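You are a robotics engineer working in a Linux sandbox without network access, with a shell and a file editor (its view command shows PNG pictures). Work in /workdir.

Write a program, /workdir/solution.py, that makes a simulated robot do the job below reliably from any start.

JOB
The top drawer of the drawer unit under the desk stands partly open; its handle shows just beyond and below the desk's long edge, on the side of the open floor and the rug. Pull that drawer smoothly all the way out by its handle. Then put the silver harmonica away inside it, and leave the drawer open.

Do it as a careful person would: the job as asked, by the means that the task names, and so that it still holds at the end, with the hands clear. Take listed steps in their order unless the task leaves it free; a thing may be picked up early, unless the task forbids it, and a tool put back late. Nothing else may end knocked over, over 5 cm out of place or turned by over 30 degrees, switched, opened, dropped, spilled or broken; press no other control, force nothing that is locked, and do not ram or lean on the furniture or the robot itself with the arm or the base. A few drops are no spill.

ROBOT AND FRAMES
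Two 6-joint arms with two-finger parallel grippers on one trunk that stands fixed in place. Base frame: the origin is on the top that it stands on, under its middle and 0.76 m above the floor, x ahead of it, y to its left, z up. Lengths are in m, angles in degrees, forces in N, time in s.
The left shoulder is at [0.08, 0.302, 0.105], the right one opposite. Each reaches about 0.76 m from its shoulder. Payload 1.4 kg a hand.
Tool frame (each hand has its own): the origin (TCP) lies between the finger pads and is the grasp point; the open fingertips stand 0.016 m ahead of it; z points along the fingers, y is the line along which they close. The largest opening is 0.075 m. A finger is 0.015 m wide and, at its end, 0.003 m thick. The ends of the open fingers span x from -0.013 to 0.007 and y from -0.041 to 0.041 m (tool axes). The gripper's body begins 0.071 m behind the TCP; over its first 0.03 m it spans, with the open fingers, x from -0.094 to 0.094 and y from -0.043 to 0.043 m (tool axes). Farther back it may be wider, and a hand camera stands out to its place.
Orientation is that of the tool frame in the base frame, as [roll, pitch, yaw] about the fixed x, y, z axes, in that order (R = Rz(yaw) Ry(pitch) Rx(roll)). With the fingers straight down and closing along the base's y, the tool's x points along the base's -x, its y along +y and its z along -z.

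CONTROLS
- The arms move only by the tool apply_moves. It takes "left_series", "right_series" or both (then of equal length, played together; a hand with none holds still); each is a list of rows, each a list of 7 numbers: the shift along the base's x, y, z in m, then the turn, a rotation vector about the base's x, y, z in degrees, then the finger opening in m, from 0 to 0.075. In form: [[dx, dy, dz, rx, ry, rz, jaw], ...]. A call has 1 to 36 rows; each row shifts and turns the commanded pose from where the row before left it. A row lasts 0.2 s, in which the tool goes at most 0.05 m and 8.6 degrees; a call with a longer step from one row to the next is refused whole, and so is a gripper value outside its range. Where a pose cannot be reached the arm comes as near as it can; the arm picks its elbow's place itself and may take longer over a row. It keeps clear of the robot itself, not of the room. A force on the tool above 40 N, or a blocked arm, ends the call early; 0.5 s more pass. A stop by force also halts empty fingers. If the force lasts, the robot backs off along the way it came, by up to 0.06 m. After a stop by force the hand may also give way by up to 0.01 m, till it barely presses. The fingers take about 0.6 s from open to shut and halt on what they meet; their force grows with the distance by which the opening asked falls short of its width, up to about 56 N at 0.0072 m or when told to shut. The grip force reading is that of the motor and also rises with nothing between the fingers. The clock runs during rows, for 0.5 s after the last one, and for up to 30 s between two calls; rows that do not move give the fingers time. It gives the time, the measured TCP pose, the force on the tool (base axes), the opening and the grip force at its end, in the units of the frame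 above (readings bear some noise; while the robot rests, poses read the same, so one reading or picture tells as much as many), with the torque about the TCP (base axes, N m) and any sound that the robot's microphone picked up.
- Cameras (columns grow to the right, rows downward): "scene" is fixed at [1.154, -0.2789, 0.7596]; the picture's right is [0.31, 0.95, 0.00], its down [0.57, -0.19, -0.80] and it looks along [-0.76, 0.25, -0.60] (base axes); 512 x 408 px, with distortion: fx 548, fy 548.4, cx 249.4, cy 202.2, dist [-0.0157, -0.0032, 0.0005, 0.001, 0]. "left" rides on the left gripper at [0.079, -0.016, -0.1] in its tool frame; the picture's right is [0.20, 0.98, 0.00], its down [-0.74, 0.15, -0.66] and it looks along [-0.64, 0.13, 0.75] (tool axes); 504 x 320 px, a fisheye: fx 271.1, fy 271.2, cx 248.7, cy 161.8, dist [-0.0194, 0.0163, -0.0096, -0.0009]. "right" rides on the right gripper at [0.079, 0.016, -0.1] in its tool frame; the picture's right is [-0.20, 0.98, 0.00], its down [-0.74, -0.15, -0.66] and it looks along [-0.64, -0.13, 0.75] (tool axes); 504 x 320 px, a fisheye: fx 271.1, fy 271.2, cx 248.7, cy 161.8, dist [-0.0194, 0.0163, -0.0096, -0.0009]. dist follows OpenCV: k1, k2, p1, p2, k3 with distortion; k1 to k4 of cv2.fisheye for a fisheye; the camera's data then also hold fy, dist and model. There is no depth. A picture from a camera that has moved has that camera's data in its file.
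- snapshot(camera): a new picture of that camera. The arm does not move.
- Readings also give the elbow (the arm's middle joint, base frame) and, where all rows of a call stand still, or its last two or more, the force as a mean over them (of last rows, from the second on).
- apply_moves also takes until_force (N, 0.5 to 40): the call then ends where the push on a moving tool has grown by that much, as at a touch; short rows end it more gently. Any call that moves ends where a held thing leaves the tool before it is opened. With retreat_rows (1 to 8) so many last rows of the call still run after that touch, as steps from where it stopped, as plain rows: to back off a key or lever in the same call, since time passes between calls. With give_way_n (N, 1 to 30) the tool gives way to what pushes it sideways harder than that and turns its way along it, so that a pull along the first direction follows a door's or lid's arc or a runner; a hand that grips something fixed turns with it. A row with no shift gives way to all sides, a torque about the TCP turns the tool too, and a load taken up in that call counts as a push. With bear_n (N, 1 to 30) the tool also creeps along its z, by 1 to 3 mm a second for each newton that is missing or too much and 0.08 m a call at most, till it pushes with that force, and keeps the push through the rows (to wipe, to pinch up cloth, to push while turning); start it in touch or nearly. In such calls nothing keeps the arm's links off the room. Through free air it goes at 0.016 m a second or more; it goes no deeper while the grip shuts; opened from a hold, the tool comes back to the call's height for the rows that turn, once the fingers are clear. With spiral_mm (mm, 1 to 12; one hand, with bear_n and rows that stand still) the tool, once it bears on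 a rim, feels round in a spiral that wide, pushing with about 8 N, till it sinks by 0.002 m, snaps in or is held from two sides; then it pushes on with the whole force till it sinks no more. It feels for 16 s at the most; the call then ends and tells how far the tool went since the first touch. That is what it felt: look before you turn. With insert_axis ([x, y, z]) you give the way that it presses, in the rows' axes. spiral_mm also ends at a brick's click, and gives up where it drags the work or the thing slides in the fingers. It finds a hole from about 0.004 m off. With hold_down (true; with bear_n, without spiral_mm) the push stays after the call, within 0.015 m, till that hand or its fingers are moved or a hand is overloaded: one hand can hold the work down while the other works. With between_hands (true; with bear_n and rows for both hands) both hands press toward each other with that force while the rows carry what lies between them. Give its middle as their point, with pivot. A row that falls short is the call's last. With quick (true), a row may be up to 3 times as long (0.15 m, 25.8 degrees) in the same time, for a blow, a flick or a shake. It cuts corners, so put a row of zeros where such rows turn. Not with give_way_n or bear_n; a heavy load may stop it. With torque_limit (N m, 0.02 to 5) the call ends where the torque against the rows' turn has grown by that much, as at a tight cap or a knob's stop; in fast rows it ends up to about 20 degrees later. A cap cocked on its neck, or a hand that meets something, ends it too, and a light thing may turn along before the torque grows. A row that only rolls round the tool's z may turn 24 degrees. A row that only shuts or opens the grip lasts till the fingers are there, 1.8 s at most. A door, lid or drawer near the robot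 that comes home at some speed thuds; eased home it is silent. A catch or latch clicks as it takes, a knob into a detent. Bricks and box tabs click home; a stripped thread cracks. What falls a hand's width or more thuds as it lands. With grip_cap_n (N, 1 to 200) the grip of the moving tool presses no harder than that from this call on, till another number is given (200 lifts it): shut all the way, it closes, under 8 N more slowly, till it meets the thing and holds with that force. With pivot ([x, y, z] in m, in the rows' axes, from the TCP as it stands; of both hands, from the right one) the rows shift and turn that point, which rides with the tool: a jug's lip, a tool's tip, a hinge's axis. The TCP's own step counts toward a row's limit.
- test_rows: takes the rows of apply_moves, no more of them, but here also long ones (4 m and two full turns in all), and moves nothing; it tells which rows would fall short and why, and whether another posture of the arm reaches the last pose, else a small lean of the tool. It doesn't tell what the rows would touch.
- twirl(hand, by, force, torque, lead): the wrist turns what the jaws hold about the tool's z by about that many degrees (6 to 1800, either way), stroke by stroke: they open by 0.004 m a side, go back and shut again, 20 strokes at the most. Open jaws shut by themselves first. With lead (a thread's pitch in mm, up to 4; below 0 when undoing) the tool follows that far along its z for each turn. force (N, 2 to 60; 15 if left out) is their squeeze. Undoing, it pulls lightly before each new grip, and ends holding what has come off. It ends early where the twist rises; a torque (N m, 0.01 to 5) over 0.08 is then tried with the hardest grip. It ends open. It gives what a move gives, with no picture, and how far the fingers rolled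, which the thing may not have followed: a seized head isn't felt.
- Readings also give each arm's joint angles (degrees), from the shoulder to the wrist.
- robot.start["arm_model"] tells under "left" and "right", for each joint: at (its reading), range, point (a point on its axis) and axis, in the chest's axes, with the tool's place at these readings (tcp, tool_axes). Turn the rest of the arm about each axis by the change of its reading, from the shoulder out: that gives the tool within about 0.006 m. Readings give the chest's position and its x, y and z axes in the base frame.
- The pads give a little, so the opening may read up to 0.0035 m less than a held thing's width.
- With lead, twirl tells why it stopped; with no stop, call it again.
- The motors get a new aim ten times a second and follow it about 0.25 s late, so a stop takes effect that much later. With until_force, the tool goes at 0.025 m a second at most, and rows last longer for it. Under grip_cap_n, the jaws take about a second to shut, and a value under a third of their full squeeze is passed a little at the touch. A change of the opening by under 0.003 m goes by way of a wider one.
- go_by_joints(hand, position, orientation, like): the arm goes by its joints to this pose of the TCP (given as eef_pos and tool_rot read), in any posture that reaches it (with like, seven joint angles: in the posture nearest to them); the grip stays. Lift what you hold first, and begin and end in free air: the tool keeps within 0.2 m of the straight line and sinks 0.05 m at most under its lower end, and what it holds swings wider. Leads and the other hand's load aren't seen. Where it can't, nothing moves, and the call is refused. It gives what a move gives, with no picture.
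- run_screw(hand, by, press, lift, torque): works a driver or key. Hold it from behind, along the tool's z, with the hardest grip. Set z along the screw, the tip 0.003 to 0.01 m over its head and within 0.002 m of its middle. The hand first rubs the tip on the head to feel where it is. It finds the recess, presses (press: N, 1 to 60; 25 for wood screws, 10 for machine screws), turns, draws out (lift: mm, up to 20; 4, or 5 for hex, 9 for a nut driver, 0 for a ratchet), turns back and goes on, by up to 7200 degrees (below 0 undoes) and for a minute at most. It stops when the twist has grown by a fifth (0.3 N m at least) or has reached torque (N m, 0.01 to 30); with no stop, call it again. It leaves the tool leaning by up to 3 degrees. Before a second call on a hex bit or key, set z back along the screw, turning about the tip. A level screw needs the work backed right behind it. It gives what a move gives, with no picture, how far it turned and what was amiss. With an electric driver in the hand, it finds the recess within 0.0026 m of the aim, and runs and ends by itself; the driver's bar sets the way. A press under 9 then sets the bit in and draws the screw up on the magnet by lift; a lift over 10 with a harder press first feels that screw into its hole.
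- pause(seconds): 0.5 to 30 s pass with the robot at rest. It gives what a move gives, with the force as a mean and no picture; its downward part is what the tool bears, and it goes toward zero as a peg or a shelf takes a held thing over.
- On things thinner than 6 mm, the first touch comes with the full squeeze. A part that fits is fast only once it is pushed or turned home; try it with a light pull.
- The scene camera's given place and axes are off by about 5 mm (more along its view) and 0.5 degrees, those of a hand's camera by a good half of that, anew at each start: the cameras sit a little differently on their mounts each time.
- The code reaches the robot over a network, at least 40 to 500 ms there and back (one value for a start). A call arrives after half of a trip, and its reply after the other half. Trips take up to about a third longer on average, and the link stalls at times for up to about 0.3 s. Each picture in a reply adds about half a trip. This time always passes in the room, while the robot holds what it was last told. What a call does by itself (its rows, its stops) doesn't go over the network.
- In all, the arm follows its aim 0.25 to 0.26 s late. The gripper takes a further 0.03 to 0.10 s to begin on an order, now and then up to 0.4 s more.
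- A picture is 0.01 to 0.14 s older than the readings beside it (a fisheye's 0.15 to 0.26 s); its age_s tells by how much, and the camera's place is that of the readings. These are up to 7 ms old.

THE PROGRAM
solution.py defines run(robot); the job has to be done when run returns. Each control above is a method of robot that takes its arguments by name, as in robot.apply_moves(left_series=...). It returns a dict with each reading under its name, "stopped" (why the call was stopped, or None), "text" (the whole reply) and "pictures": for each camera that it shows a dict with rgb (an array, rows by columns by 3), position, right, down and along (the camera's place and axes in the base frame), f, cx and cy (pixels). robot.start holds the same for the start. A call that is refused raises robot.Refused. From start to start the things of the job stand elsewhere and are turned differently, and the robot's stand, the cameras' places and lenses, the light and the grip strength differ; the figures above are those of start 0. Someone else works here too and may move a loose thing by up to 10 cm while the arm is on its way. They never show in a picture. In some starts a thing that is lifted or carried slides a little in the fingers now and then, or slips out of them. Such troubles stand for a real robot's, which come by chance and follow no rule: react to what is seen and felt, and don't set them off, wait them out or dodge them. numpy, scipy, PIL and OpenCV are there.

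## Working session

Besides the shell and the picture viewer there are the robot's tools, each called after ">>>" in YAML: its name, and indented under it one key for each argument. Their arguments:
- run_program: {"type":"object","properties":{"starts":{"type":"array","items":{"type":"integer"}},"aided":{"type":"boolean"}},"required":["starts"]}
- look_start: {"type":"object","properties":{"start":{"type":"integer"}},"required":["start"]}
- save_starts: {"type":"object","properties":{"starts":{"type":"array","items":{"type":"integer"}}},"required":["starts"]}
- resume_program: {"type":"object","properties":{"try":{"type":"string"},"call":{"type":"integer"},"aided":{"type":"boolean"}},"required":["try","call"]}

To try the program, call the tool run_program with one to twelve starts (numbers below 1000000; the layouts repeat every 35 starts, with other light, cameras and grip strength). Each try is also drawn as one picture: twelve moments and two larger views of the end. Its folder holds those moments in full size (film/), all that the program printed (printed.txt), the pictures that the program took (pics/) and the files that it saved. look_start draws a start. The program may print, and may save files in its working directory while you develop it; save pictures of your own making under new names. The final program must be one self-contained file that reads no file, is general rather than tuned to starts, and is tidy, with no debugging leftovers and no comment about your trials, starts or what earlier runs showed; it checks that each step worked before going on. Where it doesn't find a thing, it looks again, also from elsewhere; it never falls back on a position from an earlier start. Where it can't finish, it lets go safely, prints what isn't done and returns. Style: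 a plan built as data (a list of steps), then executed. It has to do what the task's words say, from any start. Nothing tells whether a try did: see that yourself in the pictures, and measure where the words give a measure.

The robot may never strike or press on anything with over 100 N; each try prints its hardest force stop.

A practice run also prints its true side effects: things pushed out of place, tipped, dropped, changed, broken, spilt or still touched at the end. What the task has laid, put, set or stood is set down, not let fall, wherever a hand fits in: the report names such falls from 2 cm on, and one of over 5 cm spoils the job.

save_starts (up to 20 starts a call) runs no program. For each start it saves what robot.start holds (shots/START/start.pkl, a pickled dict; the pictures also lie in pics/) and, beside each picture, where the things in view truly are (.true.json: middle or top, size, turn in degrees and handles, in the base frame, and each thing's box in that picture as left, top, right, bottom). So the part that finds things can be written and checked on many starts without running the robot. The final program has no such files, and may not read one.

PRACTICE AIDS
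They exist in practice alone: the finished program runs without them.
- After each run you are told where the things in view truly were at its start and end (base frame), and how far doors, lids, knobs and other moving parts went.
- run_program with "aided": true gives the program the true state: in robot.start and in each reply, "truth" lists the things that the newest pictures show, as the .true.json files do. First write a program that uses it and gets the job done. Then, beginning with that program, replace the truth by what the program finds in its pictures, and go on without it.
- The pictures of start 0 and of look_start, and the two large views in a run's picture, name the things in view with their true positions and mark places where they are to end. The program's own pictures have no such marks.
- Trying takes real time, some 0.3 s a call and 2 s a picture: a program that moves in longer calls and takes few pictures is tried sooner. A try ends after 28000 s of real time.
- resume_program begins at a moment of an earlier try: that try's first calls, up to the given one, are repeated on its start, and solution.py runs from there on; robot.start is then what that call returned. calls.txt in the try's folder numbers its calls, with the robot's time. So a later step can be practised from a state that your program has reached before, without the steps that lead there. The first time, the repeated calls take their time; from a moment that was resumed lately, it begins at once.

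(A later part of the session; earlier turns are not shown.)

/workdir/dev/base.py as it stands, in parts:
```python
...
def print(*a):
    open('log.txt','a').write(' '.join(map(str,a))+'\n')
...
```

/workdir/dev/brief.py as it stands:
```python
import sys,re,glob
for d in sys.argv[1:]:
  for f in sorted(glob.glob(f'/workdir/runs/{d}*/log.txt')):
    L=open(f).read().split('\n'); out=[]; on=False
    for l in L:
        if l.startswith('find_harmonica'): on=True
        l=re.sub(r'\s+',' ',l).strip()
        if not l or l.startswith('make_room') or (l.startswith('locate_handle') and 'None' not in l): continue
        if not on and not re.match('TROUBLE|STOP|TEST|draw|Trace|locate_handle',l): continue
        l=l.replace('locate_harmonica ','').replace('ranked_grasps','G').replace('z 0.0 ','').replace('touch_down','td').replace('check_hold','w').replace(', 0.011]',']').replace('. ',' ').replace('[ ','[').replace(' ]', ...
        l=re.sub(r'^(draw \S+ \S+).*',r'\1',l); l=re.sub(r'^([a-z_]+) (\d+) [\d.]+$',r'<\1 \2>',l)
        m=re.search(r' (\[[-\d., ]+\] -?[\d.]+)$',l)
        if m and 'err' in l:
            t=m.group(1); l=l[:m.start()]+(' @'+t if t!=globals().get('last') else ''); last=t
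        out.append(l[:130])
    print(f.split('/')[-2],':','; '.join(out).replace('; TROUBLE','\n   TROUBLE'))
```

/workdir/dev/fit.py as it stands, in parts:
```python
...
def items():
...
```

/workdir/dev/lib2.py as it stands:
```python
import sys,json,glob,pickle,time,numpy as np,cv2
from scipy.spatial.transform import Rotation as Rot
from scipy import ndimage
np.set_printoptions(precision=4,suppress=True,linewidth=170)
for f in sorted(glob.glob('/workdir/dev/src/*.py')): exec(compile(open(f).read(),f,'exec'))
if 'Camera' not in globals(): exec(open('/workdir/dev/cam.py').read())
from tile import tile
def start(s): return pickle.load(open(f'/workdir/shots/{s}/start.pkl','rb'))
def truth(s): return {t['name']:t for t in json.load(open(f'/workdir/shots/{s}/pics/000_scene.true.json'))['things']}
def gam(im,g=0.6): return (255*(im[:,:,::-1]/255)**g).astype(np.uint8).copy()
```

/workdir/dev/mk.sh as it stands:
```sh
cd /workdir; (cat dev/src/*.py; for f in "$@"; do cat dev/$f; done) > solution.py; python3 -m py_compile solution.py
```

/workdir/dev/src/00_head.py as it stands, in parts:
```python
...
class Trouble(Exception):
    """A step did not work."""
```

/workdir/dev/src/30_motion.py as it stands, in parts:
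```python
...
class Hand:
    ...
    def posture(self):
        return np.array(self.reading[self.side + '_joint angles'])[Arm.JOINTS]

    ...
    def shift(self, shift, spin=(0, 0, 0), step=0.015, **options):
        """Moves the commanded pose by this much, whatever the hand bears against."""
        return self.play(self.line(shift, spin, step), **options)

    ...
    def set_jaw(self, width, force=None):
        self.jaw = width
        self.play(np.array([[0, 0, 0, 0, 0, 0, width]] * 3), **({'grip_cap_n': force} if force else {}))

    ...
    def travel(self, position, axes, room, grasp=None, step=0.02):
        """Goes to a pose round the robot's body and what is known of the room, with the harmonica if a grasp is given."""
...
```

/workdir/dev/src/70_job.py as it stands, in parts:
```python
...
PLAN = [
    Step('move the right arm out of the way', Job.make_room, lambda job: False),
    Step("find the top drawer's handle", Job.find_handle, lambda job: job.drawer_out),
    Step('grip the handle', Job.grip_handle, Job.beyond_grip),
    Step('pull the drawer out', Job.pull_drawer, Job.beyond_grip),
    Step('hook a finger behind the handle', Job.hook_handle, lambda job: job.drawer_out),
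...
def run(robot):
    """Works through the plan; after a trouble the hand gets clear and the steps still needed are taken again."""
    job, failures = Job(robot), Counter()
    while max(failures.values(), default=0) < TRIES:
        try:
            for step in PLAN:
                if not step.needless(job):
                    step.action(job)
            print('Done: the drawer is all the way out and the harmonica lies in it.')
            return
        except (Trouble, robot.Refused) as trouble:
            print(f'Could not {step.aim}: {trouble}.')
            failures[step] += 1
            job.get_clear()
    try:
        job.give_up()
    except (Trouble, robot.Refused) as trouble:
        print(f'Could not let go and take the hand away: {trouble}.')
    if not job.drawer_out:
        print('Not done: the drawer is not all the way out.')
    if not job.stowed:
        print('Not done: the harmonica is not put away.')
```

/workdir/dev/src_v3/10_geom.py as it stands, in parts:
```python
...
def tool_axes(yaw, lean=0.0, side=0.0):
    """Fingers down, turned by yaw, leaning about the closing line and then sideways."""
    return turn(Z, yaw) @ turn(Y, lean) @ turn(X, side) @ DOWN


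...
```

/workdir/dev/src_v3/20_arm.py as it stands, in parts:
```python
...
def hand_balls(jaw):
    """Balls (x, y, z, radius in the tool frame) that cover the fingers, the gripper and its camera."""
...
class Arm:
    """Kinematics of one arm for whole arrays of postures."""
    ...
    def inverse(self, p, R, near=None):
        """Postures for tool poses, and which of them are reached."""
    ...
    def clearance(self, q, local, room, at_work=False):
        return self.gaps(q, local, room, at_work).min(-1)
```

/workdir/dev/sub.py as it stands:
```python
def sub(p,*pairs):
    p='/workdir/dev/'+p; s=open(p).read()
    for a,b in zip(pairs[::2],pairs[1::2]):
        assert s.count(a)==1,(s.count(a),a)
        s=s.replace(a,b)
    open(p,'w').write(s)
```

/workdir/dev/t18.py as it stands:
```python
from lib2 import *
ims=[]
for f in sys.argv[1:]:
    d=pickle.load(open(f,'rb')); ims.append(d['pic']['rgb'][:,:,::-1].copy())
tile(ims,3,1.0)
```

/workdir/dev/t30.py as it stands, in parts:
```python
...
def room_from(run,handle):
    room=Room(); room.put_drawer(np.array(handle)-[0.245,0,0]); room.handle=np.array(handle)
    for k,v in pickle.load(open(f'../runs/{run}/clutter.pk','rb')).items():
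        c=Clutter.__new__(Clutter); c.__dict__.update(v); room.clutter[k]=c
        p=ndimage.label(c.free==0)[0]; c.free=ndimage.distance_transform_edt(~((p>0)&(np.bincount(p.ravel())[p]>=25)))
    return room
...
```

```bash
cd /workdir; python3 dev/brief.py 025 | sed 's/stopped in row [0-9]* (left hand): the held thing left the tool[^;]*;[^;]*/LEFT TOOL/g'; grep -h "pick\|carry" runs/025_start40/moves.txt | cut -c1-190
```

```text
025_start35 : draw 237 False; draw 21 True; draw 0 True; <find_harmonica 37>; scene 40 err [11 6] 3 sc 2.22 @[0.036, 0.125] -35.0; <hover 40>; G [180 0 0 0 0 0 0.015] gap [29]; fish 45 err [0 11] 1 sc 2.49 @[0.099, 0.08] -35.0; G [180 0 0 0 0 0 0.015] gap [30]; fish 49 err [4 4] 3 sc 2.77; <pick 50>; fish 52 err [3 4] 3 sc 2.83; td [-1 -1 -1]; w 0.0275; <carry 57>; best_spot [-255 60 -26] 180.0; w 0.0275; <set_down 60>; td [-1 1 -1]; w 0.0275; <check 63>; scene 66 z -0.27 err [0 2] 1 sc 2.75 @[0.321, 0.283, -0.259] -1.0; END 132.7
025_start40 : draw 235 False; draw 15 True; draw -1 True; <find_harmonica 36>; scene 39 err [8 -1] 0 sc 2.49 @[0.019, 0.136] -124.0; <hover 39>; G [180 -16 -33 -7 -0.01 3.5 0.015] gap [15]; fish 45 err [-19 -13] -1 sc 2.89; G [180 -16 -33 -14 0.01 3.5 0.01] gap [18]; fish 50 err [-18 -13] -2 sc 3.01; <pick 51>; fish 53 err [-17 -18] -1 sc 2.79; td [1 0 6]; w 0.0287; <carry 58>; best_spot [-270 75 -26] 240.0; STOP 60 LEFT TOOL
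   TROUBLE the left arm was stopped (LEFT TOOL; <find_harmonica 63>; scene 66 err [6 -3] -1 sc 2.65 @[0.062, 0.155] -145.0; scene 66 err [6 -3] -2 sc 2.72; scene 66 z -0.27 err [261 19] 83 sc 1.15; <hover 66>; G [180 8 -11 -7 -0.02 -5.5 0.015] gap [16]; fish 71 err [-12 -9] 2 sc 3.05; G [180 0 -22 -7 -0.02 -11 0.015] gap [18]; fish 76 err [-16 -15] 2 sc 2.92; <pick 77>; fish 79 err [-14 -12] 2 sc 3.08; td [0 0 3]; STOP 84 LEFT TOOL
   TROUBLE it slipped out of the fingers; <find_harmonica 87>; scene 90 err [6 -4] 0 sc 2.69 @[0.065, 0.153] -146.0; scene 90 err [6 -4] -1 sc 2.76; scene 90 z -0.27 err [260 27] -90 sc 1.15; <hover 90>; G [180 0 -11 0 -0.02 -5.5 0.01] gap [19]; fish 95 err [-12 -10] 1 sc 3.04; G [180 0 -11 0 -0.01 -5.5 0.01] gap [18]; fish 99 err [-12 -7] -2 sc 2.94; <pick 100>; fish 102 err [-12 -8] 1 sc 3.03; td [0 0 1]; w 0.0273; <carry 107>; best_spot [-195 0 -26] 120.0; w 0.0272; <set_down 110>; td [-1 1 3]; w 0.0277; <check 113>; scene 116 z -0.27 err [8 -1] 1 sc 2.94 @[0.383, 0.229, -0.259] -62.0; END 241.1
025_start41 : draw 237 False; draw 23 True; draw -1 True; <find_harmonica 36>; scene 39 err [4 -1] -3 sc 2.31 @[0.028, 0.134] 70.0; <hover 39>; G [180 -24 -33 -7 -0.01 3.5 0.015] gap [15]; fish 44 err [-3 -25] -5 sc 2.79; G [180 -24 -33 -7 0.01 3.5 0.015] gap [21]; fish 48 err [-6 -25] -8 sc 2.89; <pick 49>; fish 51 err [-6 -27] -6 sc 2.72; td [0 0 6]; w 0.0277; <carry 56>; best_spot [-255 75 -26] 240.0; w 0.0277; <set_down 60>; td [1 0 6]; w 0.0276; <check 63>; scene 66 z -0.27 err [-2 -6] -7 sc 2.54 @[0.312, 0.287, -0.259] -115.0; END 143.0
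025_start44 : draw 166 True; draw 90 True; draw -2 True; <find_harmonica 36>; scene 39 err [4 -3] 3 sc 2.58 @[0.11, 0.131] 122.0; <hover 39>; G [180 0 0 0 0 0 0.015] gap [24]; fish 44 err [-8 -12] 0 sc 3.24; G [180 0 0 0 0 0 0.015] gap [31]; fish 48 err [-6 -12] 0 sc 3.11; <pick 49>; fish 51 err [28 -53] 25 sc 1.45 @[0.032, 0.135] 119.0
   TROUBLE it is not where it was seen before; <find_harmonica 54>; scene 57 err [6 -3] 0 sc 2.24; scene 57 err [6 -6] 6 sc 2.54; scene 57 z -0.27 err [505 -90] -29 sc 1.19; <hover 57>; G [180 0 -11 -7 0 -5.5 0.015] gap [23]; fish 61 err [-6 -25] -3 sc 2.74; G [180 0 -22 -7 0.01 -11 0.015] gap [19]; fish 65 err [-8 -30] -1 sc 3.12; <pick 66>; fish 68 err [-4 -33] -2 sc 3.08; td [0 1 7]; STOP 73 LEFT TOOL
   TROUBLE it slipped out of the fingers; <find_harmonica 76>; scene 79 err [7 -4] 0 sc 2.33 @[0.03, 0.14] 118.0; scene 79 err [7 -3] 0 sc 2.59; scene 79 z -0.27 err [508 -110] -28 sc 1.19; <hover 79>; G [180 0 -22 0 -0.01 9 0.015] gap [22]; fish 84 err [-8 -25] -2 sc 3.14; G [180 0 -22 -7 0.01 9 0.015] gap [22]; fish 88 err [-8 -25] 0 sc 3.07; <pick 89>; fish 91 err [-7 -28] -2 sc 3.06; td [0 0 8]; w 0.0277; <carry 96>; best_spot [-270 75 -26] 240.0; w 0.0276; <set_down 99>; td [-2 1 5]; w 0.0276; <check 102>; scene 105 z -0.27 err [12 -7] -1 sc 2.78 @[0.348, 0.183, -0.259] -119.0; END 214.5
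025_start55 : draw 233 False; draw 33 True; draw -1 True; <find_harmonica 37>; scene 40 err [-2 -5] -1 sc 2.86 @[0.054, 0.114] -139.0; <hover 40>; G [180 0 -22 0 0.01 9 0.015] gap [23]; fish 45 err [8 2] 0 sc 2.9; <pick 46>; fish 48 err [7 -1] 0 sc 2.7; td [0 1 -2]; w 0.0275; <carry 53>; best_spot [-180 15 -26] 195.0; w 0.0275; <set_down 56>; td [0 0 -3]; w 0.0277; <check 59>; scene 62 z -0.27 err [-2 -1] -1 sc 3.14 @[0.388, 0.237, -0.259] 14.0; END 138.5
025_start58 : draw 235 False; draw 25 True; draw -2 True; <find_harmonica 38>; scene 41 err [8 3] -3 sc 2.33 @[-0.019, 0.121] -94.0; <hover 41>; G [180 8 -22 7 0 9 0.015] gap [26]; fish 47 err [1 -17] 0 sc 2.81; G [180 8 -22 0 0.01 -11 0.015] gap [25]; fish 51 err [2 -10] 1 sc 2.84; <pick 52>; fish 54 err [2 -10] 1 sc 2.73; td [-1 -1 0]; STOP 59 LEFT TOOL
   TROUBLE it slipped out of the fingers; <find_harmonica 62>; scene 65 err [8 0] 0 sc 2.52 @[-0.015, 0.135] -85.0; scene 65 err [8 0] 0 sc 2.52; scene 65 z -0.27 err [326 47] 5 sc 1.21; <hover 65>; G [180 0 -11 7 0.01 -5.5 0.015] gap [24]; fish 71 err [2 -8] 1 sc 2.93; <pick 72>; fish 74 err [3 -10] 0 sc 2.93; td [-1 -1 1]; w 0.0281; <carry 79>; best_spot [-255 75 -26] 120.0; w 0.0276; <set_down 82>; td [0 0 1]; w 0.0272; <check 85>; scene 88 z -0.27 err [3 5] 1 sc 3.11 @[0.317, 0.303, -0.259] -60.0; END 174.7
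52 pick left t=99.1 n=5 d=[ 0.0007  0.0001 -0.0216] p=[0.0123, 0.1335, 0.0627] F=[1.1, -1.7, 0.0] T=[0.02, 0.04, 0.03] w=0.056 g=0.0 r=[-165.7, 33.0, 37.9] q=[84.0, -23.3, 0.0, 139.0, 59.5, 
54 pick left t=101.2 n=3 d=[ 0.0026 -0.0051 -0.0049] p=[0.0145, 0.1282, 0.0585] F=[-2.0, 1.2, 0.1] T=[0.03, 0.0, 0.01] w=0.056 g=0.1 r=[-166.0, 33.2, 38.3] q=[83.4, -22.2, 0.0, 139.3, 57.8, 
55 pick left t=104.5 n=18 d=[ 0.002   0.0015 -0.0506] p=[0.0176, 0.1297, 0.0294] F=[0.5, 0.3, 1.5] T=[-0.06, -0.02, 0.0] w=0.056 g=0.0 r=[-165.9, 33.2, 38.5] q=[82.3, -19.8, 0.0, 144.7, 50.7
56 pick left t=106.0 n=3 d=[0.    0.    0.002] p=[0.0174, 0.1287, 0.0312] F=[0.3, -0.2, -1.6] T=[-0.01, 0.03, -0.03] w=0.056 g=0.0 r=[-166.0, 33.2, 38.4] q=[82.4, -19.8, 0.0, 144.3, 51.0, 54
57 pick left t=108.2 n=3 d=[0. 0. 0.] p=[0.0174, 0.1291, 0.0322] F=[0.3, -0.4, 2.0] T=[-0.04, -0.05, 0.01] w=0.0298 g=29.5 r=[-165.8, 33.3, 38.7] q=[82.2, -19.9, 0.0, 144.2, 51.3, 54.4, -61.
58 pick left t=110.2 n=6 d=[-0.0018 -0.0014  0.0366] p=[0.0162, 0.1269, 0.0678] F=[0.5, -0.3, -2.2] T=[-0.03, 0.04, -0.02] w=0.0287 g=30.3 r=[-166.0, 33.4, 38.4] q=[82.7, -22.2, 0.0, 137.2, 
60 carry left t=117.0 n=23 d=[ 0.2156  0.0691 -0.0009] p=[0.1133, 0.18, 0.085] F=[1.1, 2.9, -0.4] T=[0.07, 0.02, 0.06] w=0.0044 g=0.2 r=[-172.4, 5.7, 59.1] q=[69.5, -22.9, 0.0, 131.4, 73.9, 
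78 pick left t=153.8 n=6 d=[-0.0082 -0.0091 -0.0215] p=[0.0428, 0.1353, 0.0599] F=[-0.1, 0.2, 1.5] T=[-0.01, -0.04, -0.04] w=0.0586 g=0.0 r=[-172.7, 22.0, 36.5] q=[85.8, -23.7, 0.0, 137.5, 6
80 pick left t=155.9 n=3 d=[ 0.0011  0.0029 -0.0039] p=[0.0428, 0.1382, 0.056] F=[0.5, -1.4, 1.2] T=[0.02, -0.01, -0.03] w=0.0586 g=0.1 r=[-172.8, 22.1, 37.0] q=[85.7, -24.5, 0.0, 138.8, 59.
81 pick left t=159.2 n=17 d=[-0.0041 -0.0038 -0.0494] p=[0.0383, 0.1341, 0.0258] F=[0.9, 1.2, 1.1] T=[-0.11, -0.01, 0.05] w=0.0584 g=0.1 r=[-172.9, 22.3, 37.0] q=[87.2, -21.9, 0.0, 144.5, 50
82 pick left t=160.6 n=3 d=[0.    0.    0.002] p=[0.0389, 0.1338, 0.027] F=[-0.2, 1.1, -1.1] T=[-0.04, -0.01, -0.01] w=0.0584 g=0.1 r=[-172.9, 22.3, 37.2] q=[87.0, -21.9, 0.0, 144.2, 50.9, 6
83 pick left t=163.0 n=3 d=[0. 0. 0.] p=[0.039, 0.1339, 0.0275] F=[-0.3, -0.4, 1.9] T=[-0.08, -0.04, 0.04] w=0.0288 g=30.7 r=[-172.8, 22.4, 37.4] q=[86.9, -22.0, 0.0, 144.1, 51.1, 67.5, -55.
84 pick left t=165.5 n=7 d=[0.0061 0.0046 0.0393] p=[0.0447, 0.1378, 0.0664] F=[-1.7, -0.1, -0.4] T=[-0.02, -0.01, -0.01] w=0.0 g=26.9 r=[-173.2, 22.4, 37.3] q=[85.0, -25.3, 0.0, 136.9, 62.2
101 pick left t=201.7 n=5 d=[-0.0006  0.0001 -0.0227] p=[0.0535, 0.1455, 0.0578] F=[0.7, -0.4, 0.9] T=[0.02, -0.01, 0.0] w=0.0482 g=0.0 r=[-179.9, 10.8, 33.2] q=[95.9, -26.0, 0.0, 138.8, 60.
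103 pick left t=204.0 n=3 d=[-0.0017 -0.0017 -0.0039] p=[0.0511, 0.1435, 0.054] F=[1.0, -0.6, 0.4] T=[0.03, 0.01, -0.03] w=0.0482 g=0.0 r=[179.9, 11.2, 34.2] q=[96.3, -25.7, 0.0, 139.5, 58.8
104 pick left t=207.7 n=18 d=[-0.002  -0.0015 -0.05  ] p=[0.0486, 0.1419, 0.0206] F=[0.8, -0.3, 2.5] T=[0.08, 0.09, 0.0] w=0.0482 g=0.1 r=[179.9, 11.3, 34.2] q=[97.1, -23.0, 0.0, 145.8, 49.5
105 pick left t=209.1 n=3 d=[0.    0.    0.002] p=[0.0484, 0.141, 0.0226] F=[0.3, 0.0, -1.7] T=[-0.01, 0.01, -0.03] w=0.0482 g=0.0 r=[179.8, 11.4, 34.2] q=[97.1, -23.1, 0.0, 145.4, 50.0, 81.
106 pick left t=211.1 n=3 d=[0. 0. 0.] p=[0.049, 0.1417, 0.0225] F=[-0.3, 0.0, -0.6] T=[0.0, -0.01, -0.01] w=0.0273 g=31.3 r=[-179.9, 11.2, 34.3] q=[96.9, -22.9, 0.0, 145.3, 50.3, 81.6, -48.
107 pick left t=213.3 n=7 d=[0.0034 0.0022 0.0423] p=[0.0525, 0.1429, 0.0642] F=[0.0, 1.3, -3.0] T=[-0.04, 0.01, 0.01] w=0.0273 g=31.0 r=[180.0, 11.2, 34.4] q=[95.8, -25.9, 0.0, 137.3, 61.4,
109 carry left t=223.3 n=26 d=[0.3338 0.0789 0.0006] p=[0.3853, 0.223, 0.0656] F=[-4.2, 1.1, -2.1] T=[0.02, -0.02, -0.03] w=0.0272 g=30.9 r=[179.9, 11.0, 119.6] q=[14.7, 14.2, 0.0, 101.0, 56
110 carry left t=227.7 n=18 d=[ 0.0011 -0.0049 -0.2806] p=[0.387, 0.2184, -0.2143] F=[-0.5, 0.0, 2.0] T=[0.02, 0.04, -0.02] w=0.0272 g=30.9 r=[180.0, 11.0, 120.0] q=[15.4, 53.7, 0.0, 116.1, 
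```

```bash
cd /workdir; cat > dev/t48.py <<'E'
import glob,re
for d in sorted(glob.glob('runs/0[12][0-9]_*/')):
    if int(d[5:8])<14: continue
    try: L=open(d+'log.txt').read().split('\n'); M=open(d+'moves.txt').read().split('\n')
    except: continue
    g=None; gs={}
    for l in L:
        if 'ranked_grasps' in l and '[' in l: g=re.sub(r'\s+',' ',l[l.index('[')+1:l.index(']')]).replace('. ',' ')
        if l.startswith('pick '): gs[int(l.split()[1])]=g
    for n0,g in gs.items():
        ms=[m for m in M if m and int(m.split()[0])>n0]
        out=[];on=False
        for m in ms:
            tag=m.split()[1]
            if tag not in('pick','carry','set_down'): break
            w=float(re.search(r' w=([\d.]+)',m).group(1)); gf=float(re.search(r' g=([-\d.]+)',m).group(1))
            if gf>8: on=True
            if on: out.append(round(w*1000,1))
            if 'left the tool' in m: out.append('SLIP '+tag+' z=%s'%re.search(r'p=\[.*?, .*?, (.*?)\]',m).group(1)); break
        if out: print(d[5:-1],g,out[:4] if 'SLIP' not in str(out[-1]) else out)
E
python3 dev/t48.py
```

```text
014_start0 180 0 0 0 0 0. [27.5, 0.0, 'SLIP pick z=0.0625']
014_start0 180 0 0 0 0 0. [27.6, 0.0, 'SLIP pick z=0.0636']
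014_start8 180 8 22 -7 0 11. [27.9, 27.9]
018_start0 180 0 0 0 0 0. [27.6, 27.6, 27.6, 0.0, 'SLIP carry z=-0.1436']
018_start0 180 0 0 0 0.01 0  [27.6, 27.6, 27.6, 27.6]
018_start10 180 8 12 -7 -0.03 6  [27.9, 27.5, 27.5, 27.5]
018_start15 180 0 22 0 0 -9. [0.0]
018_start15 180 0 22 0 0 -9. [0.0]
018_start15 180 0 22 0 0 -9. [0.1]
018_start15 180 0 12 0 -0.01 6  [0.0]
018_start15 180 0 22 0 0 -9. [0.0]
018_start15 180 0 12 0 -0.01 6  [0.2]
018_start15 180 0 22 0 0 -9. [0.1]
018_start15 180 0 22 0 0 -9. [0.0]
018_start8 180 8 22 -7 0 11. [28.4, 0.4, 'SLIP pick z=0.0657']
018_start8 180 0 12 0 0 6. [27.5, 27.5, 27.5, 27.5]
021_start15  0 -16 44 14 0.04 42 0.01 [28.3, 27.8, 27.3, 27.3]
021_start17  0 0 -11 -7 -0.01 14.5 0.015 [29.2, 28.0, 27.9, 27.9]
021_start24  0 -8 44 7 0.04 22 0.015 [27.8, 22.0, 0.2, 'SLIP carry z=0.0677']
021_start24  0 0 22 0 0.03 11 0.015 [27.4, 0.0, 'SLIP pick z=0.0665']
021_start24  0 0 11 0 0 5.5 0.015 [0.1]
021_start24  0 -8 22 0 0.01 11 0.015 [27.8, 27.8, 27.8, 27.8]
021_start5 180 -24 -22 0 0.01 9 0.01 [27.5, 27.5, 27.5, 27.5]
021_start6 180 -16 -33 -14 0.01 3.5 0.015 [29.3, 28.9, 28.9, 28.9]
021_start7 180 16 0 -7 0.01 0 0.015 [28.3, 28.3, 0.1, 'SLIP carry z=0.0693']
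021_start7 180 0 0 0 0 0 0.015 [27.5, 27.8, 27.8, 27.8]
022_start1  0 0 22 0 0 -9 0.015 [27.6, 27.6, 0.1, 'SLIP carry z=0.0579']
022_start18 180 0 22 0 -0.01 -9 0.015 [27.4, 27.4, 27.4, 27.4]
022_start18 180 0 22 0 -0.01 11 0.015 [27.6, 27.6, 27.6, 27.6]
022_start19 180 0 -22 0 0.01 9 0.015 [27.9, 27.9, 27.6, 27.6]
022_start21  0 0 -11 0 0 -5.5 0.015 [27.5, 27.5, 0.2, 'SLIP carry z=0.0684']
022_start21 180 0 0 0 0 0 0.015 [27.4, 27.4, 27.4, 27.4]
022_start22 180 0 0 0 0 0 0.015 [27.9, 27.9, 27.9, 27.9]
022_start24  0 -8 33 7 0.04 16.5 0.015 [28.2, 27.6, 27.6, 27.6]
023_start1  0 0 22 0 0 -9 0.015 [27.3, 27.3, 27.3, 27.3]
023_start10 180 8 -22 7 0.01 -11 0.015 [27.5, 27.5, 27.5, 27.5]
023_start18 180 -16 22 0 -0.02 11 0.015 [27.3, 27.3, 27.3, 27.3]
023_start2 180 8 0 0 0.01 0 0.015 [27.7, 27.7, 27.7, 27.7]
023_start3 0 0 0 0 0 0 0.015 [27.8, 27.8, 27.7, 27.7]
023_start4 180 0 -33 0 0 3.5 0.015 [27.3, 27.6, 27.6, 27.6]
024_start44 180 0 11 -7 -0.04 5.5 0.01 [28.2, 28.1, 27.5, 27.5]
024_start46 180 0 11 0 -0.01 5.5 0.015 [27.4, 27.4, 27.4, 27.4]
024_start47  0 0 0 -7 0 0 0.015 [28.3, 0.0, 'SLIP pick z=0.0643']
024_start47 180 8 11 0 0 5.5 0.015 [27.5, 27.5, 27.5, 27.5]
024_start48  0 -8 11 0 0 5.5 0.015 [27.6, 27.6, 27.6, 27.6]
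024_start49  0 0 22 0 0.03 11 0.015 [27.8, 27.8, 27.7, 27.7]
024_start51 180 0 0 0 0 0 0.015 [27.9, 27.9, 27.9, 27.9]
025_start35 180 0 0 0 0 0 0.015 [27.5, 27.5, 27.5, 27.5]
025_start40 180 -16 -33 -14 0.01 3.5 0.01 [29.8, 28.7, 4.4, 'SLIP carry z=0.085']
025_start40 180 0 -22 -7 -0.02 -11 0.015 [28.8, 0.0, 'SLIP pick z=0.0664']
025_start40 180 0 -11 0 -0.01 -5.5 0.01 [27.3, 27.3, 27.2, 27.2]
025_start41 180 -24 -33 -7 0.01 3.5 0.015 [28.9, 27.7, 27.7, 27.7]
025_start44 180 0 -22 -7 0.01 -11 0.015 [27.8, 2.5, 'SLIP pick z=0.0662']
025_start44 180 0 -22 -7 0.01 9 0.015 [27.7, 27.7, 27.6, 27.6]
025_start55 180 0 -22 0 0.01 9 0.015 [27.5, 27.5, 27.5, 27.5]
025_start58 180 8 -22 0 0.01 -11 0.015 [27.4, 0.8, 'SLIP pick z=0.0644']
025_start58 180 0 -11 7 0.01 -5.5 0.015 [28.7, 28.1, 27.6, 27.6]
```

```bash
cd /workdir/dev; grep -l "no clear way" ../runs/0[12]*/log.txt; python3 - <<'E'
from sub import sub
sub('src/70_job.py',"print('Not done: the harmonica is not put away.')","print('Not done: the harmonica has not been set down in the drawer.')")
E
cat > t49.py <<'E'
from t30 import *
s=0; st=start(s); A=Arm(st,'left'); T=np.array(truth(s)['top pedestal drawer']['handles'][0])
room=room_from('014_start0',T+[0.245,0,0])
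for yaw in range(0,360,30):
  for side in (-68,68):
    p=np.array([0.07,0.11,0.045]); R=tool_axes(yaw,0,side)
    q,ok=A.inverse(p,R)
    if ok: print(yaw,side,R[:,2].round(2),q.round(0),A.clearance(q,hand_balls(0.05),room,True).round(3))
E
python3 t49.py
```

```text
../runs/014_start8/log.txt
90 -68 [ 0.93 -0.   -0.37] [ 135.   23.  135.   82.  131. -111.] -0.013
90 68 [-0.93  0.   -0.37] [ 42.  25. 131.  85.  52. 108.] 0.019
210 68 [ 0.46 -0.8  -0.37] [143. -20. 168.  16. 157. -17.] -0.011
240 68 [ 0.8  -0.46 -0.37] [134.  14. 139.  58. 154.  34.] -0.01
270 -68 [-0.93  0.   -0.37] [ 55.  33. 115.  87.  41. -62.] 0.019
270 68 [ 0.93 -0.   -0.37] [122.  31. 118.  83. 142.  59.] -0.033
300 -68 [-0.8  -0.46 -0.37] [ 42.  18. 134.  64.  28. -40.] -0.003
330 -68 [-0.46 -0.8  -0.37] [ 32. -11. 162.  25.  22.   5.] -0.015
```

```bash
cd /workdir/dev; cat > probe_edge.py <<'E'

# ---- probe: leave the harmonica on its edge once
_carry=[s for s in PLAN if 'carry' in s.aim][0]; ONCE=[]
def _edge(job):
    if ONCE: return _carry.action(job)
    ONCE.append(1); h=job.left; SPY[0].tag='probe'
    R=tool_axes(90,0,66) if h.posture[5]>20 else tool_axes(270,0,-66)
    p=np.array([0.085,0.12,0.075])
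    h.travel(p,R,job.room,job.grasp)
    h.shift(-0.042*Z,step=0.004,until_force=8)
    h.set_jaw(0.04)
    h.shift(np.array([0.05,0,0.012]),step=0.005)
    h.shift(np.array([0.02,0,0.07]),step=0.01)
    job.carrying=False
    raise Trouble('probe')
PLAN[PLAN.index(_carry)]=_carry._replace(action=_edge)
E
sh mk.sh devrun.py spy.py probe_edge.py
```

```text
(no output)
```

>>> run_program:
  starts: [72,81,86,92]
  aided: true

```text
start 72: the program ran to its end; ended at 126 s after 62 calls; force stops 0; side effects: none; picture: runs/026_start72/film.png
truly, at the start (base frame, m): top pedestal drawer middle [0.087, 0.12, -0.257], slid to 0.21 (shut 0.0, open 0.455); harmonica middle [0.044, 0.133, 0.011], turned -65.0 degrees; top pedestal drawer inside top [0.027, 0.12, -0.27], turned 90.0 degrees; forward arrow key middle [0.435, -0.714, 0.009], slid to -0.0 (shut 0.0, open 0.002); down arrow key middle [0.453, -0.713, 0.009], slid to -0.0 (shut 0.0, open 0.002); back arrow key middle [0.471, -0.711, 0.009], slid to -0.0 (shut 0.0, open 0.002); menu key middle [0.49, -0.71, 0.009], slid to -0.0 (shut 0.0, open 0.002); second alt key middle [0.51, -0.708, 0.009], slid to -0.0 (shut 0.0, open 0.002)
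truly, at the end (base frame, m): top pedestal drawer middle [0.332, 0.12, -0.257], slid to 0.455 (shut 0.0, open 0.455); harmonica middle [0.318, 0.195, -0.259], turned -28.0 degrees; top pedestal drawer inside top [0.272, 0.12, -0.27], turned 90.0 degrees; forward arrow key middle [0.435, -0.714, 0.009], slid to -0.0 (shut 0.0, open 0.002); down arrow key middle [0.453, -0.713, 0.009], slid to -0.0 (shut 0.0, open 0.002); back arrow key middle [0.471, -0.711, 0.009], slid to -0.0 (shut 0.0, open 0.002); menu key middle [0.49, -0.71, 0.009], slid to -0.0 (shut 0.0, open 0.002); second alt key middle [0.51, -0.708, 0.009], slid to -0.0 (shut 0.0, open 0.002)
truly, parts that move: top pedestal drawer slides from 0 (shut) to 455 (open) mm: 210 at the start, 209.9 to 455 on the way, 455 at the end; forward arrow key slides from 0 (shut) to 2 (open) mm: -0 at the start, -0 to -0 on the way, -0 at the end; down arrow key slides from 0 (shut) to 2 (open) mm: -0 at the start, -0 to -0 on the way, -0 at the end; back arrow key slides from 0 (shut) to 2 (open) mm: -0 at the start, -0 to -0 on the way, -0 at the end; menu key slides from 0 (shut) to 2 (open) mm: -0 at the start, -0 to -0 on the way, -0 at the end; second alt key slides from 0 (shut) to 2 (open) mm: -0 at the start, -0 to -0 on the way, -0 at the end; drive gain knob turns from 0 (shut) to 270 (open) degrees: 135 at the start, 135 to 135 on the way, 135 at the end; drive tone knob turns from 0 (shut) to 270 (open) degrees: 135 at the start, 135 to 135 on the way, 135 at the end
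Could not carry the harmonica into the drawer: a pose is out of reach.
Done: the drawer is all the way out and the harmonica lies in it.

start 81: the program ran to its end; ended at 121 s after 62 calls; force stops 0; side effects: none; picture: runs/026_start81/film.png
truly, at the start (base frame, m): top pedestal drawer middle [0.087, 0.22, -0.257], slid to 0.21 (shut 0.0, open 0.455); harmonica middle [0.085, 0.157, 0.011], turned -35.0 degrees; top pedestal drawer inside top [0.027, 0.22, -0.27], turned 90.0 degrees; forward arrow key middle [0.435, -0.614, 0.009], slid to -0.0 (shut 0.0, open 0.002); down arrow key middle [0.453, -0.613, 0.009], slid to -0.0 (shut 0.0, open 0.002); back arrow key middle [0.471, -0.611, 0.009], slid to -0.0 (shut 0.0, open 0.002); menu key middle [0.49, -0.61, 0.009], slid to -0.0 (shut 0.0, open 0.002); second alt key middle [0.51, -0.608, 0.009], slid to -0.0 (shut 0.0, open 0.002); second shift key middle [0.443, -0.632, 0.01], slid to -0.0 (shut 0.0, open 0.002); up arrow key middle [0.468, -0.63, 0.01], slid to -0.0 (shut 0.0, open 0.002); slash key middle [0.487, -0.628, 0.01], slid to -0.0 (shut 0.0, open 0.002); full stop key middle [0.505, -0.627, 0.01], slid to -0.0 (shut 0.0, open 0.002); comma key middle [0.523, -0.626, 0.01], slid to -0.0 (shut 0.0, open 0.002); space key middle [0.57, -0.604, 0.009], slid to -0.0 (shut 0.0, open 0.002); computer mouse middle [0.303, -0.643, 0.023], turned -172.0 degrees; enter key middle [0.449, -0.65, 0.012], slid to -0.0 (shut 0.0, open 0.002)
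truly, at the end (base frame, m): top pedestal drawer middle [0.332, 0.22, -0.257], slid to 0.455 (shut 0.0, open 0.455); harmonica middle [0.281, 0.313, -0.259], turned -14.0 degrees; top pedestal drawer inside top [0.272, 0.22, -0.27], turned 90.0 degrees; forward arrow key middle [0.435, -0.614, 0.009], slid to -0.0 (shut 0.0, open 0.002); down arrow key middle [0.453, -0.613, 0.009], slid to -0.0 (shut 0.0, open 0.002); back arrow key middle [0.471, -0.611, 0.009], slid to -0.0 (shut 0.0, open 0.002); menu key middle [0.49, -0.61, 0.009], slid to -0.0 (shut 0.0, open 0.002); second alt key middle [0.51, -0.608, 0.009], slid to -0.0 (shut 0.0, open 0.002); second shift key middle [0.443, -0.632, 0.01], slid to -0.0 (shut 0.0, open 0.002); up arrow key middle [0.468, -0.63, 0.01], slid to -0.0 (shut 0.0, open 0.002); slash key middle [0.487, -0.628, 0.01], slid to -0.0 (shut 0.0, open 0.002); full stop key middle [0.505, -0.627, 0.01], slid to -0.0 (shut 0.0, open 0.002); comma key middle [0.523, -0.626, 0.01], slid to -0.0 (shut 0.0, open 0.002); space key middle [0.57, -0.604, 0.009], slid to -0.0 (shut 0.0, open 0.002); computer mouse middle [0.303, -0.643, 0.023], turned -172.0 degrees; enter key middle [0.449, -0.65, 0.012], slid to -0.0 (shut 0.0, open 0.002)
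truly, parts that move: top pedestal drawer slides from 0 (shut) to 455 (open) mm: 210 at the start, 209.9 to 455 on the way, 455 at the end; forward arrow key slides from 0 (shut) to 2 (open) mm: -0 at the start, -0 to -0 on the way, -0 at the end; down arrow key slides from 0 (shut) to 2 (open) mm: -0 at the start, -0 to -0 on the way, -0 at the end; back arrow key slides from 0 (shut) to 2 (open) mm: -0 at the start, -0 to -0 on the way, -0 at the end; menu key slides from 0 (shut) to 2 (open) mm: -0 at the start, -0 to -0 on the way, -0 at the end; second alt key slides from 0 (shut) to 2 (open) mm: -0 at the start, -0 to -0 on the way, -0 at the end; second shift key slides from 0 (shut) to 2 (open) mm: -0 at the start, -0 to -0 on the way, -0 at the end; up arrow key slides from 0 (shut) to 2 (open) mm: -0 at the start, -0 to -0 on the way, -0 at the end
Could not carry the harmonica into the drawer: a pose is out of reach.
Done: the drawer is all the way out and the harmonica lies in it.

start 86: the program ran to its end; ended at 117 s after 62 calls; force stops 0; side effects: none; picture: runs/026_start86/film.png
truly, at the start (base frame, m): top pedestal drawer middle [0.087, 0.12, -0.257], slid to 0.21 (shut 0.0, open 0.455); harmonica middle [0.072, 0.117, 0.011], turned -56.0 degrees; top pedestal drawer inside top [0.027, 0.12, -0.27], turned 90.0 degrees; forward arrow key middle [0.435, -0.714, 0.009], slid to -0.0 (shut 0.0, open 0.002); down arrow key middle [0.453, -0.713, 0.009], slid to -0.0 (shut 0.0, open 0.002); back arrow key middle [0.471, -0.711, 0.009], slid to -0.0 (shut 0.0, open 0.002); menu key middle [0.49, -0.71, 0.009], slid to -0.0 (shut 0.0, open 0.002); second alt key middle [0.51, -0.708, 0.009], slid to -0.0 (shut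 0.0, open 0.002)
truly, at the end (base frame, m): top pedestal drawer middle [0.332, 0.12, -0.257], slid to 0.455 (shut 0.0, open 0.455); harmonica middle [0.32, 0.218, -0.259], turned -46.0 degrees; top pedestal drawer inside top [0.272, 0.12, -0.27], turned 90.0 degrees; forward arrow key middle [0.435, -0.714, 0.009], slid to -0.0 (shut 0.0, open 0.002); down arrow key middle [0.453, -0.713, 0.009], slid to -0.0 (shut 0.0, open 0.002); back arrow key middle [0.471, -0.711, 0.009], slid to -0.0 (shut 0.0, open 0.002); menu key middle [0.49, -0.71, 0.009], slid to -0.0 (shut 0.0, open 0.002); second alt key middle [0.51, -0.708, 0.009], slid to -0.0 (shut 0.0, open 0.002)
truly, parts that move: top pedestal drawer slides from 0 (shut) to 455 (open) mm: 210 at the start, 210 to 455 on the way, 455 at the end; forward arrow key slides from 0 (shut) to 2 (open) mm: -0 at the start, -0 to -0 on the way, -0 at the end; down arrow key slides from 0 (shut) to 2 (open) mm: -0 at the start, -0 to -0 on the way, -0 at the end; back arrow key slides from 0 (shut) to 2 (open) mm: -0 at the start, -0 to -0 on the way, -0 at the end; menu key slides from 0 (shut) to 2 (open) mm: -0 at the start, -0 to -0 on the way, -0 at the end; second alt key slides from 0 (shut) to 2 (open) mm: -0 at the start, -0 to -0 on the way, -0 at the end; drive gain knob turns from 0 (shut) to 270 (open) degrees: 135 at the start, 135 to 135 on the way, 135 at the end; drive tone knob turns from 0 (shut) to 270 (open) degrees: 135 at the start, 135 to 135 on the way, 135 at the end
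Could not carry the harmonica into the drawer: a pose is out of reach.
Done: the drawer is all the way out and the harmonica lies in it.

start 92: the program ran to its end; ended at 168 s after 92 calls; force stops 0; side effects: none; picture: runs/026_start92/film.png
truly, at the start (base frame, m): top pedestal drawer middle [0.137, 0.17, -0.257], slid to 0.21 (shut 0.0, open 0.455); harmonica middle [0.098, 0.044, 0.011], turned 71.0 degrees; top pedestal drawer inside top [0.077, 0.17, -0.27], turned 90.0 degrees; forward arrow key middle [0.485, -0.664, 0.009], slid to -0.0 (shut 0.0, open 0.002); down arrow key middle [0.503, -0.663, 0.009], slid to -0.0 (shut 0.0, open 0.002); back arrow key middle [0.521, -0.661, 0.009], slid to -0.0 (shut 0.0, open 0.002); menu key middle [0.54, -0.66, 0.009], slid to -0.0 (shut 0.0, open 0.002); computer mouse middle [0.353, -0.693, 0.023], turned -172.0 degrees; second alt key middle [0.56, -0.658, 0.009], slid to -0.0 (shut 0.0, open 0.002); second shift key middle [0.493, -0.682, 0.01], slid to -0.0 (shut 0.0, open 0.002); up arrow key middle [0.518, -0.68, 0.01], slid to -0.0 (shut 0.0, open 0.002); slash key middle [0.537, -0.678, 0.01], slid to -0.0 (shut 0.0, open 0.002); full stop key middle [0.555, -0.677, 0.01], slid to -0.0 (shut 0.0, open 0.002); enter key middle [0.499, -0.7, 0.012], slid to -0.0 (shut 0.0, open 0.002); mouse button middle [0.365, -0.716, 0.034], slid to -0.0 (shut 0.0, open 0.001); comma key middle [0.573, -0.676, 0.01], slid to -0.0 (shut 0.0, open 0.002)
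truly, at the end (base frame, m): top pedestal drawer middle [0.382, 0.17, -0.257], slid to 0.455 (shut 0.0, open 0.455); harmonica middle [0.387, 0.248, -0.256], turned 177.0 degrees; top pedestal drawer inside top [0.322, 0.17, -0.27], turned 90.0 degrees; forward arrow key middle [0.485, -0.664, 0.009], slid to -0.0 (shut 0.0, open 0.002); down arrow key middle [0.503, -0.663, 0.009], slid to -0.0 (shut 0.0, open 0.002); back arrow key middle [0.521, -0.661, 0.009], slid to -0.0 (shut 0.0, open 0.002); echo pedal middle [-0.13, 0.385, 0.018], turned 90.0 degrees; menu key middle [0.54, -0.66, 0.009], slid to -0.0 (shut 0.0, open 0.002); wireless headphones middle [-0.165, 0.62, 0.037], turned 100.0 degrees; second alt key middle [0.56, -0.658, 0.009], slid to -0.0 (shut 0.0, open 0.002); second shift key middle [0.493, -0.682, 0.01], slid to -0.0 (shut 0.0, open 0.002); computer mouse middle [0.353, -0.693, 0.023], turned -172.0 degrees; up arrow key middle [0.518, -0.68, 0.01], slid to -0.0 (shut 0.0, open 0.002); slash key middle [0.537, -0.678, 0.01], slid to -0.0 (shut 0.0, open 0.002); full stop key middle [0.555, -0.677, 0.01], slid to -0.0 (shut 0.0, open 0.002); echo mix knob middle [-0.166, 0.402, 0.043], turned to 135.0 degrees (shut 0.0, open 270.0)
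truly, parts that move: top pedestal drawer slides from 0 (shut) to 455 (open) mm: 210 at the start, 210 to 455 on the way, 455 at the end; forward arrow key slides from 0 (shut) to 2 (open) mm: -0 at the start, -0 to -0 on the way, -0 at the end; down arrow key slides from 0 (shut) to 2 (open) mm: -0 at the start, -0 to -0 on the way, -0 at the end; back arrow key slides from 0 (shut) to 2 (open) mm: -0 at the start, -0 to -0 on the way, -0 at the end; menu key slides from 0 (shut) to 2 (open) mm: -0 at the start, -0 to -0 on the way, -0 at the end; second alt key slides from 0 (shut) to 2 (open) mm: -0 at the start, -0 to -0 on the way, -0 at the end; second shift key slides from 0 (shut) to 2 (open) mm: -0 at the start, -0 to -0 on the way, -0 at the end; up arrow key slides from 0 (shut) to 2 (open) mm: -0 at the start, -0 to -0 on the way, -0 at the end
Could not carry the harmonica into the drawer: a pose is out of reach.
Could not carry the harmonica into the drawer: the left arm was stopped (stopped in row 21 (left hand): the held thing left the tool; the commanded pose is now the measured one).
Done: the drawer is all the way out and the harmonica lies in it.
```

```bash
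cd /workdir; python3 dev/brief.py 026_start92 | sed 's/stopped in row [0-9]* (left hand): the held thing left the tool[^;]*;[^;]*/LEFT TOOL/g'; ls runs/026_start92/*.pkl; cd dev; cat > t49.py <<'E'
from t30 import *
s=0; st=start(s); A=Arm(st,'left')
for z in (0.045,0.06,0.075):
 for x in (0.07,0.085):
  for yaw,side in ((90,66),(270,-66),(90,68)):
    p=np.array([x,0.12,z]); R=tool_axes(yaw,0,side)
    q,ok=A.inverse(p,R); print(z,x,yaw,side,ok,q.round(0))
print(A.low,A.high)
E
python3 t49.py
```

```text
026_start92 : draw 182 False; draw 78 True; draw -2 True; <find_harmonica 36>; scene 39 err [-10 7] -19 sc 2.24 @[0.098, 0.044] 71.0; <hover 39>; G [0 0 22 0 0 11 0.015] gap [29]; fish 44 err [-6 2] 0 sc 2.14; G [0 -16 22 7 0 11 0.015] gap [28]; fish 49 err [-6 4] 2 sc 2.3; <pick 50>; fish 52 err [-6 3] 1 sc 2.27; td [-1 0 2]; w 0.0281; <carry 58>; best_spot [-300 90 -26] 345.0; STOP 60 LEFT TOOL
   TROUBLE the left arm was stopped (LEFT TOOL; <find_harmonica 63>; scene 66 err [-458 -78] 77 sc 1.71 @[0.288, 0.182, -0.256] -168.0; scene 66 err [-458 -78] 77 sc 1.71; scene 66 z -0.27 err [-5 3] -1 sc 2.77; <hover 66>; G [0 0 -11 7 0.01 -5.5 0.015] gap [16]; fish 71 z -0.27 err [-14 1] 7 sc 2.31; G [0 0 -11 7 0.01 -5.5 0.015] gap [14]; fish 75 z -0.27 err [-5 -2] 1 sc 2.37; <pick 76>; fish 78 z -0.27 err [-4 0] 3 sc 2.36; td [0 0 -2]; w 0.0206; <carry 83>; best_spot [-240 75 -26] 0.0; w 0.0206; <set_down 86>; td [2 0 1]; w 0.0206; <check 89>; scene 92 z -0.27 err [-6 4] 1 sc 2.83 @[0.387, 0.248, -0.256] 177.0; END 168.1
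runs/026_start92/s001_scene.pkl
runs/026_start92/s005_left.pkl
runs/026_start92/s007_left.pkl
runs/026_start92/s009_left.pkl
runs/026_start92/s019_left.pkl
runs/026_start92/s021_left.pkl
runs/026_start92/s023_left.pkl
runs/026_start92/s030_scene.pkl
runs/026_start92/s033_left.pkl
runs/026_start92/s036_scene.pkl
runs/026_start92/s039_scene.pkl
runs/026_start92/s044_left.pkl
runs/026_start92/s049_left.pkl
runs/026_start92/s052_left.pkl
runs/026_start92/s061_left.pkl
runs/026_start92/s066_scene.pkl
runs/026_start92/s071_left.pkl
runs/026_start92/s075_left.pkl
runs/026_start92/s078_left.pkl
runs/026_start92/s092_scene.pkl
0.045 0.07 90 66 True [ 40.  22. 134.  84.  54. 109.]
0.045 0.07 270 -66 True [ 54.  30. 117.  85.  42. -61.]
0.045 0.07 90 68 True [ 40.  25. 133.  85.  54. 107.]
0.045 0.085 90 66 True [ 38.  25. 130.  86.  56. 107.]
0.045 0.085 270 -66 True [ 52.  32. 114.  87.  44. -63.]
0.045 0.085 90 68 True [ 37.  27. 130.  87.  56. 106.]
0.06 0.07 90 66 True [ 40.  20. 133.  87.  54. 109.]
0.06 0.07 270 -66 False [ 54.  28. 117.  88.  42. -61.]
0.06 0.07 90 68 False [ 40.  22. 132.  88.  54. 107.]
0.06 0.085 90 66 False [ 38.  22. 130.  89.  56. 107.]
0.06 0.085 270 -66 False [ 52.  30. 114.  90.  44. -63.]
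0.06 0.085 90 68 False [ 37.  24. 129.  90.  56. 106.]
0.075 0.07 90 66 False [ 40.  17. 132.  91.  54. 109.]
0.075 0.07 270 -66 False [ 54.  26. 116.  91.  42. -61.]
0.075 0.07 90 68 False [ 40.  19. 131.  92.  54. 107.]
0.075 0.085 90 66 False [ 38.  19. 129.  93.  56. 107.]
0.075 0.085 270 -66 False [ 52.  28. 113.  93.  44. -63.]
0.075 0.085 90 68 False [ 37.  21. 128.  94.  56. 106.]
[-148.  -88.    2.  -88.    2. -118.] [173. 118. 175.  88. 178. 118.]
```

```bash
cd /workdir/dev; python3 t18.py ../runs/026_start92/s039_scene.pkl ../runs/026_start92/s066_scene.pkl ../runs/026_start92/s092_scene.pkl ../runs/026_start92/s044_left.pkl ../runs/026_start92/s052_left.pkl ../runs/026_start92/s075_left.pkl
```

```text
(no output)
```

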